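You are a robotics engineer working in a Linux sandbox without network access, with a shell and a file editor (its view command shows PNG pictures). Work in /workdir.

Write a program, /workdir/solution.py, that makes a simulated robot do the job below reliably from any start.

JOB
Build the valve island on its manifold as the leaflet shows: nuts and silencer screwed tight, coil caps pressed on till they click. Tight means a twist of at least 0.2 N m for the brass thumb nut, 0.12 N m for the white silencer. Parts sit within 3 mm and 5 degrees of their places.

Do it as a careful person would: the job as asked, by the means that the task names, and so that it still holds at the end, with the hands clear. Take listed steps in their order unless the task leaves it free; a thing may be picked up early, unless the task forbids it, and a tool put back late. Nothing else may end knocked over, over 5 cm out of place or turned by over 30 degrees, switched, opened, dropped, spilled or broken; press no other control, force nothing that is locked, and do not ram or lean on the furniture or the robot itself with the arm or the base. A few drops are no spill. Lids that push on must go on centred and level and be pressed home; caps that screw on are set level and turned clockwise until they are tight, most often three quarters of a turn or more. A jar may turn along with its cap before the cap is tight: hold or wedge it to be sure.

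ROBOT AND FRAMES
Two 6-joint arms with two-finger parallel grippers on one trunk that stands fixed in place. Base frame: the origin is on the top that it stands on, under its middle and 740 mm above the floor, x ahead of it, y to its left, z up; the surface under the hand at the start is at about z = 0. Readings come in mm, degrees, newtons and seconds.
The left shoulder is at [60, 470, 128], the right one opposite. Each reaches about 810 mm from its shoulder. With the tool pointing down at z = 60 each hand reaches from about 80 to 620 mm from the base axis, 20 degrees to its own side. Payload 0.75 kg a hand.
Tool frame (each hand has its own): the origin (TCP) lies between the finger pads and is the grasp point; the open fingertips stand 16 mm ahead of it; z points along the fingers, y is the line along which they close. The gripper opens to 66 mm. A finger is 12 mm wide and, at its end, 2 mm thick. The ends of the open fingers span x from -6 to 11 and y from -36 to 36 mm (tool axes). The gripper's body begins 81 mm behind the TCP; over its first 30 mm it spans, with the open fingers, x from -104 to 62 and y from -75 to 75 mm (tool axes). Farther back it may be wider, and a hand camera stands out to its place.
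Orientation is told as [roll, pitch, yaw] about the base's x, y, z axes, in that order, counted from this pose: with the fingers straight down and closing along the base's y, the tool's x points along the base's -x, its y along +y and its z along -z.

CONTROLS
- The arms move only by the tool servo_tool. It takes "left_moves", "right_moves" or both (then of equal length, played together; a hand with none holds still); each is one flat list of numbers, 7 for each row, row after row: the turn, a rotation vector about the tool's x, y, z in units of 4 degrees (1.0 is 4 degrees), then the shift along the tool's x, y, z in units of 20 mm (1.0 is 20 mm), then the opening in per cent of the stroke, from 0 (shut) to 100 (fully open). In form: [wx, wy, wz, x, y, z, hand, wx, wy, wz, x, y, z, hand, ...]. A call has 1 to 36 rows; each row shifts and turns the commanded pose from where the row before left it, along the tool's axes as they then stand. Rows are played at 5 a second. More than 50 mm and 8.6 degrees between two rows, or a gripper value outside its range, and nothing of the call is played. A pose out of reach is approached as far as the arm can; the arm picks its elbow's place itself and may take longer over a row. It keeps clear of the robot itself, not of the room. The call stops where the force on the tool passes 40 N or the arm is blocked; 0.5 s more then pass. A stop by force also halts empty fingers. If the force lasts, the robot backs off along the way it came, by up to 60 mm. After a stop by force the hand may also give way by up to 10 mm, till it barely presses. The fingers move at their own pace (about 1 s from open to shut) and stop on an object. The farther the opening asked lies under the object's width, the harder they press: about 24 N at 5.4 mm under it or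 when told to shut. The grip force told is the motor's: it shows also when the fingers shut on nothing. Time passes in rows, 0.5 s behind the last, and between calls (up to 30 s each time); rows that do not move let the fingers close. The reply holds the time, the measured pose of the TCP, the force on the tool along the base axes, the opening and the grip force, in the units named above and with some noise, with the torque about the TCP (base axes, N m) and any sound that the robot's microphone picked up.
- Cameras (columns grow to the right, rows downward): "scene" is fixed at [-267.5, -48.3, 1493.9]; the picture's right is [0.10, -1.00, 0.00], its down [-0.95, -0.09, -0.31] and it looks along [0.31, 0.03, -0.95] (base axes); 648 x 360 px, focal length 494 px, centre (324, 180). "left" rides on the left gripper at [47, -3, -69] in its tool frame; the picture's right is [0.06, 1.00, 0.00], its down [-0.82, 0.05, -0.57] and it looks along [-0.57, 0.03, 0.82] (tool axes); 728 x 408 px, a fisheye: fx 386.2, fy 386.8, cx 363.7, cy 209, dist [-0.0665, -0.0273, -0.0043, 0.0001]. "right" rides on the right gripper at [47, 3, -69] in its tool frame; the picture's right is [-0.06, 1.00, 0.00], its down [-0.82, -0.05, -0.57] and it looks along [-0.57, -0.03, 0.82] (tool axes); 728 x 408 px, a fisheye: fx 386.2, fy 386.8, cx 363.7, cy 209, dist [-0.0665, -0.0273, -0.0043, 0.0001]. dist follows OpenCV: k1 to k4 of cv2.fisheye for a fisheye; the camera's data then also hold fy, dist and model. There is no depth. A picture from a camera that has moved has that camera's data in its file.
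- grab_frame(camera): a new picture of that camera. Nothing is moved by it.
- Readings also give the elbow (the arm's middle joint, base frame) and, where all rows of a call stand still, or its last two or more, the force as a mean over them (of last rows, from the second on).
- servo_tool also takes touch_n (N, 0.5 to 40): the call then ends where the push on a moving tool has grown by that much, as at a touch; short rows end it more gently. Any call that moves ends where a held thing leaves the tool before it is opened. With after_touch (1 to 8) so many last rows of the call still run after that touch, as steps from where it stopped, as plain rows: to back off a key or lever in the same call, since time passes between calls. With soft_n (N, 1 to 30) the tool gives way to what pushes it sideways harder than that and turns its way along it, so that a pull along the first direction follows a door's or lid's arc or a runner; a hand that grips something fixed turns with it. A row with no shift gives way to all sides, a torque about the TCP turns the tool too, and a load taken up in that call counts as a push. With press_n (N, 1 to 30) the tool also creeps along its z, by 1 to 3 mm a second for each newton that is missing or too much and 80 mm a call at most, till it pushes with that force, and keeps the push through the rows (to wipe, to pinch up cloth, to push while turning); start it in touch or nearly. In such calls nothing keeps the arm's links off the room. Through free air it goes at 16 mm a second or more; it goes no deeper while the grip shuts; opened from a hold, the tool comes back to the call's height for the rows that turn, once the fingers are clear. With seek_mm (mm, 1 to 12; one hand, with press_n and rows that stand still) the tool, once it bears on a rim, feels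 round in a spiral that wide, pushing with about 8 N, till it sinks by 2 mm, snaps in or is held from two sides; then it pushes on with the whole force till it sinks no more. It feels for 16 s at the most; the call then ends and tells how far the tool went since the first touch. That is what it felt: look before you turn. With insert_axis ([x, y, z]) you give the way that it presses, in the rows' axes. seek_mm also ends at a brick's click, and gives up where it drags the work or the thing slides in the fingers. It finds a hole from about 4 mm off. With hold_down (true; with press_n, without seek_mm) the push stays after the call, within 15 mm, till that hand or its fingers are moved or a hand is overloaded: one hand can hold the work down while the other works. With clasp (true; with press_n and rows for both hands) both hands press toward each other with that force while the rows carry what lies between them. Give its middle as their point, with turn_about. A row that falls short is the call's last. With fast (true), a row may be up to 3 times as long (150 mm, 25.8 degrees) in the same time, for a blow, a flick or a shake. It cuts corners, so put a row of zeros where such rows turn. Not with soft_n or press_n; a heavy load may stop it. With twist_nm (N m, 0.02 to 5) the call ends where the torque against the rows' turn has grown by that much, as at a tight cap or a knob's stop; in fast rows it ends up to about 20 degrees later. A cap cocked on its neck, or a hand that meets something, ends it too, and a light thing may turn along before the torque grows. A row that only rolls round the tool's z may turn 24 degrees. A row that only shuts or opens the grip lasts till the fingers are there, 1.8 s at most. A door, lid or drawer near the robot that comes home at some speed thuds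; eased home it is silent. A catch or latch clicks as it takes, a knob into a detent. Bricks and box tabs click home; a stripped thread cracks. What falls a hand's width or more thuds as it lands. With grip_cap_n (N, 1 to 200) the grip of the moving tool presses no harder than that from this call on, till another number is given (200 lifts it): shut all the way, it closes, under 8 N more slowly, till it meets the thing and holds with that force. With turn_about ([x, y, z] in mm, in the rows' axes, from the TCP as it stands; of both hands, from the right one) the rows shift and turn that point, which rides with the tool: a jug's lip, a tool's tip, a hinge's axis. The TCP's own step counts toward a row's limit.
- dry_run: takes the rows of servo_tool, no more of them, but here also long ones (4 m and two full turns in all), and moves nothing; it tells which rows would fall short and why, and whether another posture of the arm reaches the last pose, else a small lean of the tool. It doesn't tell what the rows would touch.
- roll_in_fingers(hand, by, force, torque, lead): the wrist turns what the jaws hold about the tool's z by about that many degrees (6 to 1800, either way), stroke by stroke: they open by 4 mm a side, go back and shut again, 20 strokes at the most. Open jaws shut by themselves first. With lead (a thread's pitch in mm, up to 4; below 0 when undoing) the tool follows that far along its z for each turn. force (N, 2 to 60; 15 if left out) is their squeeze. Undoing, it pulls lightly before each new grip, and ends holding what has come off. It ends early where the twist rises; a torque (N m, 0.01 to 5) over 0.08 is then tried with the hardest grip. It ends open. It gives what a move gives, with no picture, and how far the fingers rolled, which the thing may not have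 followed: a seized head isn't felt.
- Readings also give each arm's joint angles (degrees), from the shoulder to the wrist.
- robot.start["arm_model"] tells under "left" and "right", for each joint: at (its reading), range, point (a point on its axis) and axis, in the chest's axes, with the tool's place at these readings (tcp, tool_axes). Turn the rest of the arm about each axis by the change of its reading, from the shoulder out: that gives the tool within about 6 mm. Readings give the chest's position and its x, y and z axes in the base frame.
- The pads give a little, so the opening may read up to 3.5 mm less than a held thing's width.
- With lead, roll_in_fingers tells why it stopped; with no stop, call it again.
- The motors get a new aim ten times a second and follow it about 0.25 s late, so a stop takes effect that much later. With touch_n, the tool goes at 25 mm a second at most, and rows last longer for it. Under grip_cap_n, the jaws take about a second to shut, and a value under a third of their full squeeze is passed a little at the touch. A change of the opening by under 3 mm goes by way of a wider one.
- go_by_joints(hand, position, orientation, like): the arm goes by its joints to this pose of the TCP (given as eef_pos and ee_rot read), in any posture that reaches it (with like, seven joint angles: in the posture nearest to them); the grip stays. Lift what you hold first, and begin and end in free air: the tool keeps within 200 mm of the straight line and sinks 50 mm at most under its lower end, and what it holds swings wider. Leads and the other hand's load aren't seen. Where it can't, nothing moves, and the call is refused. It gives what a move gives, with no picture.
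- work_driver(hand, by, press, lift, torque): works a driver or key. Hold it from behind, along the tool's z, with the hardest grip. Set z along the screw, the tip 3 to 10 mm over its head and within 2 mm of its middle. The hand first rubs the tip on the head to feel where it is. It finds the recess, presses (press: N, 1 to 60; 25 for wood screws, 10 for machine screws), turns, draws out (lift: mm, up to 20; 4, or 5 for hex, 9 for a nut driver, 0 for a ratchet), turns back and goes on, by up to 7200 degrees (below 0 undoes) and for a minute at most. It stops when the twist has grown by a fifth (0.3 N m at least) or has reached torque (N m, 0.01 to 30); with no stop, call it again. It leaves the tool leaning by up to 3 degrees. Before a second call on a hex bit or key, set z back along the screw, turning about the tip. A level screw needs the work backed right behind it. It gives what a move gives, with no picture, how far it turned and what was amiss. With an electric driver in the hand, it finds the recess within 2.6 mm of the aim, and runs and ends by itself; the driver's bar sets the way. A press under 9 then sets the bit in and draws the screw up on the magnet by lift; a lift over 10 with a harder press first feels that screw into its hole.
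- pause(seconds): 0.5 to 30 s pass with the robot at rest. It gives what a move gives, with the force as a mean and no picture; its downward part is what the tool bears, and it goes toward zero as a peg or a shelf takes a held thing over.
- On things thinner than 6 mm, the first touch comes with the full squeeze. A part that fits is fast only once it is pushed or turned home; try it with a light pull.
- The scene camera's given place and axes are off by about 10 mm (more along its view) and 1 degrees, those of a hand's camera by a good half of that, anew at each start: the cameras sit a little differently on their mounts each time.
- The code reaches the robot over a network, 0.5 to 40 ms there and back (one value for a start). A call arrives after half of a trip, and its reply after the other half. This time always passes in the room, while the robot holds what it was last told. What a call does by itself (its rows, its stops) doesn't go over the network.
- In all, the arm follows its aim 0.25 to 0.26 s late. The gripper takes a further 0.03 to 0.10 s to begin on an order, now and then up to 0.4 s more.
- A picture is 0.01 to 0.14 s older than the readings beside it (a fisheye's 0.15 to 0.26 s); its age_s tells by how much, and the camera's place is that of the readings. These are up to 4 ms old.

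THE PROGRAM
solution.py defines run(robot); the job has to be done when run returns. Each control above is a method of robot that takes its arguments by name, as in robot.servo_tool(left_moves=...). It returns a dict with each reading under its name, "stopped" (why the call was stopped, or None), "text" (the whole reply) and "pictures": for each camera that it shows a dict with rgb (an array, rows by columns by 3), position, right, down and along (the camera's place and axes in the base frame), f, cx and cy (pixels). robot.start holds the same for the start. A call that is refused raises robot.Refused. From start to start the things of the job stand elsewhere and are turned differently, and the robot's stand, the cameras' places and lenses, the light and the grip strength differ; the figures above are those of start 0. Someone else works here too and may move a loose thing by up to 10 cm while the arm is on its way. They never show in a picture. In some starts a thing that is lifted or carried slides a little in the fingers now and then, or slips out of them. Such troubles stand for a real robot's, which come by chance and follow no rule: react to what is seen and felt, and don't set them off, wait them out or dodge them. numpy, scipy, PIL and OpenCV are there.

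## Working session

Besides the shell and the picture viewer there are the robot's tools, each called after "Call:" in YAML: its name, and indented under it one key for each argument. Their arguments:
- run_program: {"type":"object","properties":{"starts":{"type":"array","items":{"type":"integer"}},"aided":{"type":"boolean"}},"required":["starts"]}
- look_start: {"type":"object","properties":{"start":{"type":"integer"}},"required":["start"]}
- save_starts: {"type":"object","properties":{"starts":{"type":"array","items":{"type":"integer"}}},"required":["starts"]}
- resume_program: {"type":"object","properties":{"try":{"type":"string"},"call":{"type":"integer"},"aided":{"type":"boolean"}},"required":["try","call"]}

Start 0 reads:
t: 0.0
left_eef_pos: [311.4, 166.4, 269.5]
left_ee_rot: [0.7, 0.5, -0.2]
left_force: [-0.9, -0.4, 1.2]
left_ft_torque: [0.01, -0.03, 0.01]
left_width: 66.0
left_grasp_force: 0.1
left_joint angles: [50.4, 8.3, 0.0, 71.6, 0.0, 101.1, 50.1]
left_elbow: [127.0, 389.5, 415.3]
right_eef_pos: [258.8, -128.3, 293.7]
right_ee_rot: [-0.8, 0.4, 0.2]
right_force: [0.3, 0.2, 0.6]
right_ft_torque: [-0.02, 0.02, -0.01]
right_width: 65.8
right_grasp_force: 0.0
right_joint angles: [59.8, 9.7, 0.0, 64.8, 0.0, 106.3, 59.5]
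right_elbow: [116.6, -376.0, 413.2]
chest position: [0.0, -0.1, 128.1]
chest axes: [[1.0, 0.0, 0.0], [0.0, 1.0, 0.0], [0.0, 0.0, 1.0]]
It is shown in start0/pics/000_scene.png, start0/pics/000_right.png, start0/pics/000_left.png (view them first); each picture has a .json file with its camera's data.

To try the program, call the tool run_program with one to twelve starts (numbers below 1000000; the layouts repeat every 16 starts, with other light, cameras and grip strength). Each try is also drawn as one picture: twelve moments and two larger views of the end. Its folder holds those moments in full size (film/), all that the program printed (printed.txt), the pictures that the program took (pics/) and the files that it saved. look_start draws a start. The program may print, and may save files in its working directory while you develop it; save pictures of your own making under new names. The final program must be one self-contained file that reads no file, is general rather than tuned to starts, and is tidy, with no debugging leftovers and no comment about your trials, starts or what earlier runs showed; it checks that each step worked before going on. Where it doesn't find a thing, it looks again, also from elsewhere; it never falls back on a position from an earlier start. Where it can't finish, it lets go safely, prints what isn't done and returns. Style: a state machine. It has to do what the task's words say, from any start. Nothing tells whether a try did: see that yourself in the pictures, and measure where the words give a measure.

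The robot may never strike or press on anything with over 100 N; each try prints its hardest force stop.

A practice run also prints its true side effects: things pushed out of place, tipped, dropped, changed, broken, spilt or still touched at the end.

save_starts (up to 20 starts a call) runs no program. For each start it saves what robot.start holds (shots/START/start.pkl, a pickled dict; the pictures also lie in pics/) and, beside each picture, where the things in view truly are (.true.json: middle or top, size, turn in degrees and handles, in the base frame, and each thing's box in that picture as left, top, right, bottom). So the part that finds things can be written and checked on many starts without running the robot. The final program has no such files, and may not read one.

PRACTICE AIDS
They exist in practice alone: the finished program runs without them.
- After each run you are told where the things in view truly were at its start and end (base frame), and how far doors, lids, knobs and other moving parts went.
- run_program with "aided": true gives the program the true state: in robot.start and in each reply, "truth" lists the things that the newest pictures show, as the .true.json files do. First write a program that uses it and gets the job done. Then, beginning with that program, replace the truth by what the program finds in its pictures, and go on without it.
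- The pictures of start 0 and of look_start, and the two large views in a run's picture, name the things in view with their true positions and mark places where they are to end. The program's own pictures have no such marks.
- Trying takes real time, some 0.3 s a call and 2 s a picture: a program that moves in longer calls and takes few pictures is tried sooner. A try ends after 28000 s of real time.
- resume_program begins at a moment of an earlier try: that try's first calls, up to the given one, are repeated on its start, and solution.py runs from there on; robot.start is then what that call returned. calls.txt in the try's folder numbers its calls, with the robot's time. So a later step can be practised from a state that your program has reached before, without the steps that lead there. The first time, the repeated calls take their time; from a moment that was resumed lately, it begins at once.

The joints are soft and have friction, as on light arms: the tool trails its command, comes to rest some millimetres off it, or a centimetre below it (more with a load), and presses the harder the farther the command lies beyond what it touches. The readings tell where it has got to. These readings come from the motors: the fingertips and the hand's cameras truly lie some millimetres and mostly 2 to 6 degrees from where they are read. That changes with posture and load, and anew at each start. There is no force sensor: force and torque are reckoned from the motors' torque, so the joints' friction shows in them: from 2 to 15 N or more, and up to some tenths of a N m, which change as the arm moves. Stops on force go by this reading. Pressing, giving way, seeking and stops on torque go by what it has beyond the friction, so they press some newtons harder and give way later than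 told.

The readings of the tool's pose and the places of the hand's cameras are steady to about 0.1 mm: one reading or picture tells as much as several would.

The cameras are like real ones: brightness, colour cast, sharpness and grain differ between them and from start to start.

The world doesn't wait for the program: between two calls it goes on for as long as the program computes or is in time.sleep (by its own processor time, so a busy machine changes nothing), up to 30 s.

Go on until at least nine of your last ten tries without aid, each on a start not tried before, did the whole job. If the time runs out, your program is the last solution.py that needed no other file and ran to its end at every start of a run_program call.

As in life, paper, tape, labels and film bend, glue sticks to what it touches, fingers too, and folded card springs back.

```bash
cd /workdir; ls -laR . | head -50; for f in start0/pics/*.json; do echo $f; cat $f; echo; done; nproc; free -g; python3 -V; pip list 2>/dev/null
```

```text
.:
total 16
drwxr-xr-x  4 agent agent 4096 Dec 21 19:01 .
drwxr-xr-x 22 root  root  4096 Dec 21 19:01 ..
drwxr-xr-x  2 agent agent 4096 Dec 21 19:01 pics
drwxr-xr-x  3 agent agent 4096 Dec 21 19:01 start0

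./pics:
total 8
drwxr-xr-x 2 agent agent 4096 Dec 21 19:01 .
drwxr-xr-x 4 agent agent 4096 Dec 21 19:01 ..

./start0:
total 12
drwxr-xr-x 3 agent agent 4096 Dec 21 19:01 .
drwxr-xr-x 4 agent agent 4096 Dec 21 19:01 ..
drwxr-xr-x 2 agent agent 4096 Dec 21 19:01 pics

./start0/pics:
total 1108
drwxr-xr-x 2 agent agent   4096 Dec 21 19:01 .
drwxr-xr-x 3 agent agent   4096 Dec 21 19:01 ..
-rw-r--r-- 1 agent agent    272 Jan  1  1970 000_left.json
-rw-r--r-- 1 agent agent 372973 Jan  1  1970 000_left.png
-rw-r--r-- 1 agent agent    274 Jan  1  1970 000_right.json
-rw-r--r-- 1 agent agent 387179 Jan  1  1970 000_right.png
-rw-r--r-- 1 agent agent    195 Jan  1  1970 000_scene.json
-rw-r--r-- 1 agent agent 344728 Jan  1  1970 000_scene.png
start0/pics/000_left.json
{"position": [265.9, 163.2, 338.6], "right": [-0.0555, 0.9984, 0.0118], "down": [0.8219, 0.039, 0.5683], "along": [0.5669, 0.0413, -0.8227], "f": 386.2, "cx": 363.7, "cy": 209.0, "fy": 386.8, "dist": [-0.0665, -0.0273, -0.0043, 0.0001], "model": "fisheye", "age_s": 0.207}
start0/pics/000_right.json
{"position": [212.5, -124.9, 361.2], "right": [0.0557, 0.9984, -0.0145], "down": [0.8208, -0.0375, 0.57], "along": [0.5684, -0.0436, -0.8216], "f": 386.2, "cx": 363.7, "cy": 209.0, "fy": 386.8, "dist": [-0.0665, -0.0273, -0.0043, 0.0001], "model": "fisheye", "age_s": 0.244}
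start0/pics/000_scene.json
{"position": [-267.5, -48.3, 1493.9], "right": [0.0969, -0.9953, 0.0], "down": [-0.9462, -0.0921, -0.3101], "along": [0.3087, 0.03, -0.9507], "f": 494.5, "cx": 324.0, "cy": 180.0, "age_s": 0.037}
2
               total        used        free      shared  buff/cache   available
Mem:               3           0           3           0           0           3
Swap:              0           0           0
Python 3.13.15
```

View /workdir/start0/pics/000_scene.png

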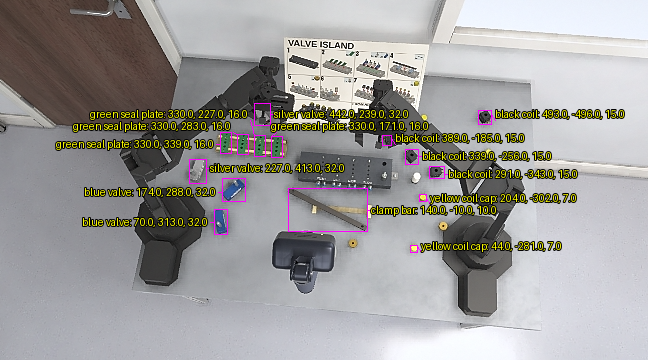

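View /workdir/start0/pics/000_right.png

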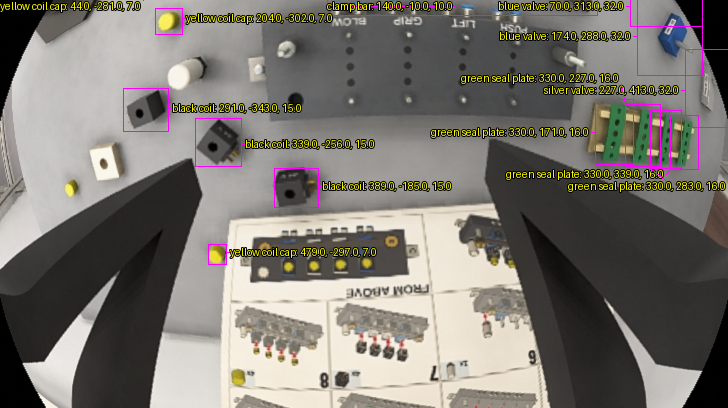

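View /workdir/start0/pics/000_left.png

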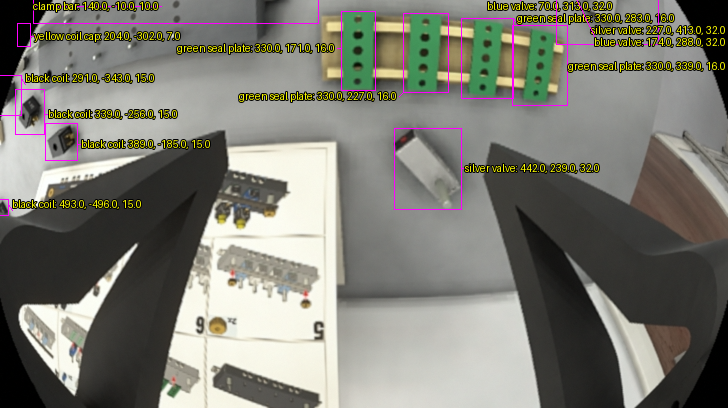

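Call:
save_starts:
  starts: [0,1,2,3,4,5,6,7,8,9,10,11,12,13,14,15]

```text
shots/0: start.pkl, pics/000_scene.true.json, pics/000_right.true.json, pics/000_left.true.json
shots/1: start.pkl, pics/000_scene.true.json, pics/000_right.true.json, pics/000_left.true.json
shots/2: start.pkl, pics/000_scene.true.json, pics/000_right.true.json, pics/000_left.true.json
shots/3: start.pkl, pics/000_scene.true.json, pics/000_right.true.json, pics/000_left.true.json
shots/4: start.pkl, pics/000_scene.true.json, pics/000_right.true.json, pics/000_left.true.json
shots/5: start.pkl, pics/000_scene.true.json, pics/000_right.true.json, pics/000_left.true.json
shots/6: start.pkl, pics/000_scene.true.json, pics/000_right.true.json, pics/000_left.true.json
shots/7: start.pkl, pics/000_scene.true.json, pics/000_right.true.json, pics/000_left.true.json
shots/8: start.pkl, pics/000_scene.true.json, pics/000_right.true.json, pics/000_left.true.json
shots/9: start.pkl, pics/000_scene.true.json, pics/000_right.true.json, pics/000_left.true.json
shots/10: start.pkl, pics/000_scene.true.json, pics/000_right.true.json, pics/000_left.true.json
shots/11: start.pkl, pics/000_scene.true.json, pics/000_right.true.json, pics/000_left.true.json
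shots/12: start.pkl, pics/000_scene.true.json, pics/000_right.true.json, pics/000_left.true.json
shots/13: start.pkl, pics/000_scene.true.json, pics/000_right.true.json, pics/000_left.true.json
shots/14: start.pkl, pics/000_scene.true.json, pics/000_right.true.json, pics/000_left.true.json
shots/15: start.pkl, pics/000_scene.true.json, pics/000_right.true.json, pics/000_left.true.json
```

```bash
cd /workdir; ls -R shots/0; for c in scene right left; do echo $c; cat shots/0/pics/000_$c.true.json; echo; done; python3 -c "
import pickle
s=pickle.load(open('shots/0/start.pkl','rb'))
for k,v in s.items():
    if k=='pictures':
        for c,p in v.items(): print(c,{a:(b if a!='rgb' else b.shape) for a,b in p.items()})
    else: print(k,':',v)
"; python3 -c "
import numpy,scipy,cv2,PIL;print(numpy.__version__,scipy.__version__,cv2.__version__,PIL.__version__)
import pkgutil;print(sorted(m.name for m in pkgutil.iter_modules() if 'site-packages' in str(m.module_finder)))"; which gcc g++ cc clang
```

```text
shots/0:
pics
start.pkl

shots/0/pics:
000_left.json
000_left.png
000_left.true.json
000_right.json
000_right.png
000_right.true.json
000_scene.json
000_scene.png
000_scene.true.json
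scene
{"time_s": 0.0, "things": [{"name": "green seal plate", "centre": [330.0, 339.0, 16.0], "size": [26.0, 70.0, 3.0], "yaw": -90.0, "tilt": 0, "foot_top_z": [14.0, 17.0], "box": [220, 132, 231, 153]}, {"name": "blue valve", "centre": [70.0, 313.0, 32.0], "size": [26.0, 70.0, 63.0], "yaw": 109.0, "tilt": 0, "foot_top_z": [0.0, 63.0], "box": [214, 209, 227, 234]}, {"name": "black coil", "centre": [291.0, -343.0, 15.0], "size": [26.0, 39.0, 30.0], "yaw": 10.0, "tilt": 0, "foot_top_z": [0.0, 30.0], "box": [429, 166, 444, 178]}, {"name": "green seal plate", "centre": [330.0, 283.0, 16.0], "size": [26.0, 70.0, 3.0], "yaw": -90.0, "tilt": 0, "foot_top_z": [14.0, 17.0], "box": [237, 134, 248, 154]}, {"name": "silver valve", "centre": [227.0, 413.0, 32.0], "size": [26.0, 70.0, 63.0], "yaw": 80.0, "tilt": 0, "foot_top_z": [0.0, 63.0], "box": [189, 159, 206, 183]}, {"name": "black coil", "centre": [493.0, -496.0, 15.0], "size": [26.0, 39.0, 30.0], "yaw": -58.0, "tilt": 0, "foot_top_z": [0.0, 30.0], "box": [478, 110, 491, 124]}, {"name": "green seal plate", "centre": [330.0, 227.0, 16.0], "size": [26.0, 70.0, 3.0], "yaw": -90.0, "tilt": 0, "foot_top_z": [14.0, 17.0], "box": [254, 135, 265, 156]}, {"name": "silver valve", "centre": [442.0, 239.0, 32.0], "size": [26.0, 70.0, 63.0], "yaw": -48.0, "tilt": 0, "foot_top_z": [0.0, 63.0], "box": [254, 103, 270, 125]}, {"name": "black coil", "centre": [389.0, -185.0, 15.0], "size": [26.0, 39.0, 30.0], "yaw": -174.0, "tilt": 0, "foot_top_z": [0.0, 30.0], "box": [382, 135, 391, 145]}, {"name": "green seal plate", "centre": [330.0, 171.0, 16.0], "size": [26.0, 70.0, 3.0], "yaw": -90.0, "tilt": 0, "foot_top_z": [14.0, 17.0], "box": [271, 136, 282, 157]}, {"name": "blue valve", "centre": [174.0, 288.0, 32.0], "size": [26.0, 70.0, 63.0], "yaw":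 -130.0, "tilt": 0, "foot_top_z": [0.0, 63.0], "box": [222, 178, 245, 201]}, {"name": "black coil", "centre": [339.0, -256.0, 15.0], "size": [26.0, 39.0, 30.0], "yaw": 134.0, "tilt": 0, "foot_top_z": [0.0, 30.0], "box": [405, 149, 418, 164]}, {"name": "clamp bar", "centre": [140.0, -10.0, 10.0], "size": [268.0, 16.0, 8.0], "yaw": -112.0, "tilt": 3, "foot_top_z": [0.0, 21.0], "box": [288, 188, 367, 231]}, {"name": "yellow coil cap", "centre": [44.0, -281.0, 7.0], "size": [19.0, 19.0, 14.0], "yaw": -60.0, "tilt": 0, "foot_top_z": [0.0, 14.0], "box": [410, 245, 417, 252]}, {"name": "yellow coil cap", "centre": [479.0, -297.0, 7.0], "size": [19.0, 19.0, 14.0], "yaw": -78.0, "tilt": 0, "foot_top_z": [0.0, 14.0]}, {"name": "yellow coil cap", "centre": [204.0, -302.0, 7.0], "size": [19.0, 19.0, 14.0], "yaw": 70.0, "tilt": 0, "foot_top_z": [0.0, 14.0], "box": [419, 194, 426, 201]}]}
right
{"time_s": 0.0, "things": [{"name": "green seal plate", "centre": [330.0, 339.0, 16.0], "size": [26.0, 70.0, 3.0], "yaw": -90.0, "tilt": 0, "foot_top_z": [14.0, 17.0], "box": [670, 115, 698, 169]}, {"name": "blue valve", "centre": [70.0, 313.0, 32.0], "size": [26.0, 70.0, 63.0], "yaw": 109.0, "tilt": 0, "foot_top_z": [0.0, 63.0], "box": [630, -69, 702, 26]}, {"name": "black coil", "centre": [291.0, -343.0, 15.0], "size": [26.0, 39.0, 30.0], "yaw": 10.0, "tilt": 0, "foot_top_z": [0.0, 30.0], "box": [123, 88, 168, 131]}, {"name": "green seal plate", "centre": [330.0, 283.0, 16.0], "size": [26.0, 70.0, 3.0], "yaw": -90.0, "tilt": 0, "foot_top_z": [14.0, 17.0], "box": [650, 110, 681, 168]}, {"name": "silver valve", "centre": [227.0, 413.0, 32.0], "size": [26.0, 70.0, 63.0], "yaw": 80.0, "tilt": 0, "foot_top_z": [0.0, 63.0], "box": [685, 49, 733, 127]}, {"name": "black coil", "centre": [493.0, -496.0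, 15.0], "size": [26.0, 39.0, 30.0], "yaw": -58.0, "tilt": 0, "foot_top_z": [0.0, 30.0]}, {"name": "green seal plate", "centre": [330.0, 227.0, 16.0], "size": [26.0, 70.0, 3.0], "yaw": -90.0, "tilt": 0, "foot_top_z": [14.0, 17.0], "box": [625, 104, 660, 166]}, {"name": "silver valve", "centre": [442.0, 239.0, 32.0], "size": [26.0, 70.0, 63.0], "yaw": -48.0, "tilt": 0, "foot_top_z": [0.0, 63.0]}, {"name": "black coil", "centre": [389.0, -185.0, 15.0], "size": [26.0, 39.0, 30.0], "yaw": -174.0, "tilt": 0, "foot_top_z": [0.0, 30.0], "box": [274, 168, 318, 207]}, {"name": "green seal plate", "centre": [330.0, 171.0, 16.0], "size": [26.0, 70.0, 3.0], "yaw": -90.0, "tilt": 0, "foot_top_z": [14.0, 17.0], "box": [595, 99, 633, 164]}, {"name": "blue valve", "centre": [174.0, 288.0, 32.0], "size": [26.0, 70.0, 63.0], "yaw": -130.0, "tilt": 0, "foot_top_z": [0.0, 63.0], "box": [637, -13, 702, 75]}, {"name": "black coil", "centre": [339.0, -256.0, 15.0], "size": [26.0, 39.0, 30.0], "yaw": 134.0, "tilt": 0, "foot_top_z": [0.0, 30.0], "box": [195, 118, 241, 166]}, {"name": "clamp bar", "centre": [140.0, -10.0, 10.0], "size": [268.0, 16.0, 8.0], "yaw": -112.0, "tilt": 3, "foot_top_z": [0.0, 21.0], "box": [327, -114, 597, 15]}, {"name": "yellow coil cap", "centre": [44.0, -281.0, 7.0], "size": [19.0, 19.0, 14.0], "yaw": -60.0, "tilt": 0, "foot_top_z": [0.0, 14.0], "box": [175, -122, 211, -95]}, {"name": "yellow coil cap", "centre": [479.0, -297.0, 7.0], "size": [19.0, 19.0, 14.0], "yaw": -78.0, "tilt": 0, "foot_top_z": [0.0, 14.0], "box": [208, 244, 226, 264]}, {"name": "yellow coil cap", "centre": [204.0, -302.0, 7.0], "size": [19.0, 19.0, 14.0], "yaw": 70.0, "tilt": 0, "foot_top_z": [0.0, 14.0], "box": [155, 8, 182, 34]}]}
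left
{"time_s": 0.0, "things": [{"name": "green seal plate", "centre": [330.0, 339.0, 16.0], "size": [26.0, 70.0, 3.0], "yaw": -90.0, "tilt": 0, "foot_top_z": [14.0, 17.0], "box": [512, 25, 567, 105]}, {"name": "blue valve", "centre": [70.0, 313.0, 32.0], "size": [26.0, 70.0, 63.0], "yaw": 109.0, "tilt": 0, "foot_top_z": [0.0, 63.0], "box": [487, -151, 554, -111]}, {"name": "black coil", "centre": [291.0, -343.0, 15.0], "size": [26.0, 39.0, 30.0], "yaw": 10.0, "tilt": 0, "foot_top_z": [0.0, 30.0], "box": [-3, 75, 21, 115]}, {"name": "green seal plate", "centre": [330.0, 283.0, 16.0], "size": [26.0, 70.0, 3.0], "yaw": -90.0, "tilt": 0, "foot_top_z": [14.0, 17.0], "box": [461, 18, 513, 98]}, {"name": "silver valve", "centre": [227.0, 413.0, 32.0], "size": [26.0, 70.0, 63.0], "yaw": 80.0, "tilt": 0, "foot_top_z": [0.0, 63.0], "box": [556, -61, 658, 44]}, {"name": "black coil", "centre": [493.0, -496.0, 15.0], "size": [26.0, 39.0, 30.0], "yaw": -58.0, "tilt": 0, "foot_top_z": [0.0, 30.0], "box": [-5, 199, 8, 215]}, {"name": "green seal plate", "centre": [330.0, 227.0, 16.0], "size": [26.0, 70.0, 3.0], "yaw": -90.0, "tilt": 0, "foot_top_z": [14.0, 17.0], "box": [403, 13, 448, 92]}, {"name": "silver valve", "centre": [442.0, 239.0, 32.0], "size": [26.0, 70.0, 63.0], "yaw": -48.0, "tilt": 0, "foot_top_z": [0.0, 63.0], "box": [394, 128, 461, 209]}, {"name": "black coil", "centre": [389.0, -185.0, 15.0], "size": [26.0, 39.0, 30.0], "yaw": -174.0, "tilt": 0, "foot_top_z": [0.0, 30.0], "box": [45, 123, 77, 160]}, {"name": "green seal plate", "centre": [330.0, 171.0, 16.0], "size": [26.0, 70.0, 3.0], "yaw": -90.0, "tilt": 0, "foot_top_z": [14.0, 17.0], "box": [341, 11, 375, 90]}, {"name": "blue valve", "centre": [174.0, 288.0, 32.0], "size": [26.0, 70.0, 63.0], "yaw": -130.0, "tilt":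 0, "foot_top_z": [0.0, 63.0], "box": [442, -130, 556, -44]}, {"name": "black coil", "centre": [339.0, -256.0, 15.0], "size": [26.0, 39.0, 30.0], "yaw": 134.0, "tilt": 0, "foot_top_z": [0.0, 30.0], "box": [15, 89, 44, 134]}, {"name": "clamp bar", "centre": [140.0, -10.0, 10.0], "size": [268.0, 16.0, 8.0], "yaw": -112.0, "tilt": 3, "foot_top_z": [0.0, 21.0], "box": [33, -166, 318, 23]}, {"name": "yellow coil cap", "centre": [44.0, -281.0, 7.0], "size": [19.0, 19.0, 14.0], "yaw": -60.0, "tilt": 0, "foot_top_z": [0.0, 14.0]}, {"name": "yellow coil cap", "centre": [479.0, -297.0, 7.0], "size": [19.0, 19.0, 14.0], "yaw": -78.0, "tilt": 0, "foot_top_z": [0.0, 14.0]}, {"name": "yellow coil cap", "centre": [204.0, -302.0, 7.0], "size": [19.0, 19.0, 14.0], "yaw": 70.0, "tilt": 0, "foot_top_z": [0.0, 14.0], "box": [17, 23, 30, 46]}]}
stopped : None
text : t: 0.0
left_eef_pos: [311.4, 166.4, 269.5]
left_ee_rot: [0.7, 0.5, -0.2]
left_force: [-0.9, -0.4, 1.2]
left_ft_torque: [0.01, -0.03, 0.01]
left_width: 66.0
left_grasp_force: 0.1
left_joint angles: [50.4, 8.3, 0.0, 71.6, 0.0, 101.1, 50.1]
left_elbow: [127.0, 389.5, 415.3]
right_eef_pos: [258.8, -128.3, 293.7]
right_ee_rot: [-0.8, 0.4, 0.2]
right_force: [0.3, 0.2, 0.6]
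right_ft_torque: [-0.02, 0.02, -0.01]
right_width: 65.8
right_grasp_force: 0.0
right_joint angles: [59.8, 9.7, 0.0, 64.8, 0.0, 106.3, 59.5]
right_elbow: [116.6, -376.0, 413.2]
chest position: [0.0, -0.1, 128.1]
chest axes: [[1.0, 0.0, 0.0], [0.0, 1.0, 0.0], [0.0, 0.0, 1.0]]
t : 0.0
left_eef_pos : [311.4, 166.4, 269.5]
left_ee_rot : [0.7, 0.5, -0.2]
left_force : [-0.9, -0.4, 1.2]
left_ft_torque : [0.01, -0.03, 0.01]
left_width : 66.0
left_grasp_force : 0.1
left_joint angles : [50.4, 8.3, 0.0, 71.6, 0.0, 101.1, 50.1]
left_elbow : [127.0, 389.5, 415.3]
right_eef_pos : [258.8, -128.3, 293.7]
right_ee_rot : [-0.8, 0.4, 0.2]
right_force : [0.3, 0.2, 0.6]
right_ft_torque : [-0.02, 0.02, -0.01]
right_width : 65.8
right_grasp_force : 0.0
right_joint angles : [59.8, 9.7, 0.0, 64.8, 0.0, 106.3, 59.5]
right_elbow : [116.6, -376.0, 413.2]
chest position : [0.0, -0.1, 128.1]
chest axes : [[1.0, 0.0, 0.0], [0.0, 1.0, 0.0], [0.0, 0.0, 1.0]]
scene {'position': array([-267.5,  -48.3, 1493.9]), 'right': array([ 0.0969, -0.9953,  0.    ]), 'down': array([-0.9462, -0.0921, -0.3101]), 'along': array([ 0.3087,  0.03  , -0.9507]), 'f': 494.5, 'cx': 324.0, 'cy': 180.0, 'age_s': 0.037, 'rgb': (360, 648, 3)}
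right {'position': array([ 212.5, -124.9,  361.2]), 'right': array([ 0.0557,  0.9984, -0.0145]), 'down': array([ 0.8208, -0.0375,  0.57  ]), 'along': array([ 0.5684, -0.0436, -0.8216]), 'f': 386.2, 'cx': 363.7, 'cy': 209.0, 'fy': 386.8, 'dist': array([-0.0665, -0.0273, -0.0043,  0.0001]), 'model': 'fisheye', 'age_s': 0.244, 'rgb': (408, 728, 3)}
left {'position': array([265.9, 163.2, 338.6]), 'right': array([-0.0555,  0.9984,  0.0118]), 'down': array([0.8219, 0.039 , 0.5683]), 'along': array([ 0.5669,  0.0413, -0.8227]), 'f': 386.2, 'cx': 363.7, 'cy': 209.0, 'fy': 386.8, 'dist': array([-0.0665, -0.0273, -0.0043,  0.0001]), 'model': 'fisheye', 'age_s': 0.207, 'rgb': (408, 728, 3)}
arm_model : {'left': {'at': [50.35, 8.26, 0.0, 71.58, 0.01, 101.07, 50.09], 'range': [[-175.0, 175.0], [-104.0, 70.0], [0.0, 0.0], [2.0, 178.0], [-175.0, 175.0], [-105.0, 126.0], [-175.0, 175.0]], 'point': [[60.0, 470.0, -48.0], [60.0, 470.0, 0.0], [60.0, 470.0, 0.0], [125.1, 391.4, 288.4], [250.7, 239.9, 323.7], [313.5, 164.1, 341.3], [312.4, 165.3, 236.6]], 'axis': [[0.0, 0.0, -1.0], [0.77, 0.6381, 0.0], [0.0, 0.0, 0.0], [0.77, 0.6381, 0.0], [-0.6281, 0.7579, -0.1764], [0.77, 0.638, -0.0002], [0.0103, -0.012, 0.9999]], 'slides': [False, False, False, False, False, False, False], 'tcp': [311.5, 166.5, 141.6], 'tool_axes': [[-0.9999, 0.0038, 0.0095], [0.0039, 0.9999, 0.012], [-0.0095, 0.012, -0.9999]]}, 'right': {'at': [59.79, 9.75, 0.0, 64.83, 0.02, 106.34, 59.5], 'range': [[-175.0, 175.0], [-104.0, 70.0], [0.0, 0.0], [2.0, 178.0], [-175.0, 175.0], [-105.0, 126.0], [-175.0, 175.0]], 'point': [[60.0, -470.0, -48.0], [60.0, -470.0, 0.0], [60.0, -470.0, 0.0], [115.1, -375.4, 285.6], [212.1, -208.8, 338.8], [260.6, -125.5, 365.4], [259.7, -126.9, 260.7]], 'axis': [[0.0, 0.0, 1.0], [-0.8642, 0.5032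, 0.0], [0.0, 0.0, 0.0], [-0.8642, 0.5032, 0.0], [0.4851, 0.8331, 0.2659], [-0.8642, 0.5031, 0.0003], [-0.0084, -0.0137, -0.9999]], 'slides': [False, False, False, False, False, False, False], 'tcp': [259.0, -128.2, 165.7], 'tool_axes': [[-1.0, -0.0042, 0.0076], [-0.0043, 0.9999, -0.0137], [-0.0076, -0.0137, -0.9999]]}}
2.3.5 1.16.1 4.12.0 12.3.0
['OpenGL', 'PIL', 'absl', 'etils', 'fsspec', 'glfw', 'importlib_resources', 'mujoco', 'numpy', 'scipy', 'typing_extensions', 'zipp']which: no gcc in (/usr/local/sbin:/usr/local/bin:/usr/sbin:/usr/bin:/sbin:/bin)
which: no g++ in (/usr/local/sbin:/usr/local/bin:/usr/sbin:/usr/bin:/sbin:/bin)
which: no cc in (/usr/local/sbin:/usr/local/bin:/usr/sbin:/usr/bin:/sbin:/bin)
which: no clang in (/usr/local/sbin:/usr/local/bin:/usr/sbin:/usr/bin:/sbin:/bin)
```

```bash
cd /workdir; mkdir -p v; cat > up.py <<'E'
import sys,cv2
src,dst,s=sys.argv[1],sys.argv[2],float(sys.argv[3])
im=cv2.imread(src)
if len(sys.argv)>4:
    x0,y0,x1,y1=map(int,sys.argv[4:8]); im=im[y0:y1,x0:x1]
cv2.imwrite(dst,cv2.resize(im,None,fx=s,fy=s,interpolation=cv2.INTER_CUBIC))
E
python3 up.py shots/0/pics/000_scene.png v/a.png 4 130 30 550 330; python3 up.py shots/0/pics/000_right.png v/b.png 2.2;  python3 up.py shots/0/pics/000_left.png v/c.png 2.2
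python3 - <<'E'
import cv2,numpy as np
ims=[cv2.imread(f'shots/{i}/pics/000_scene.png') for i in range(16)]
for k in range(2):
    s=ims[k*8:k*8+8]
    cv2.imwrite(f'v/m{k}.png',np.vstack([np.hstack(s[i*2:i*2+2]) for i in range(4)]))
E
```

```text
(no output)
```

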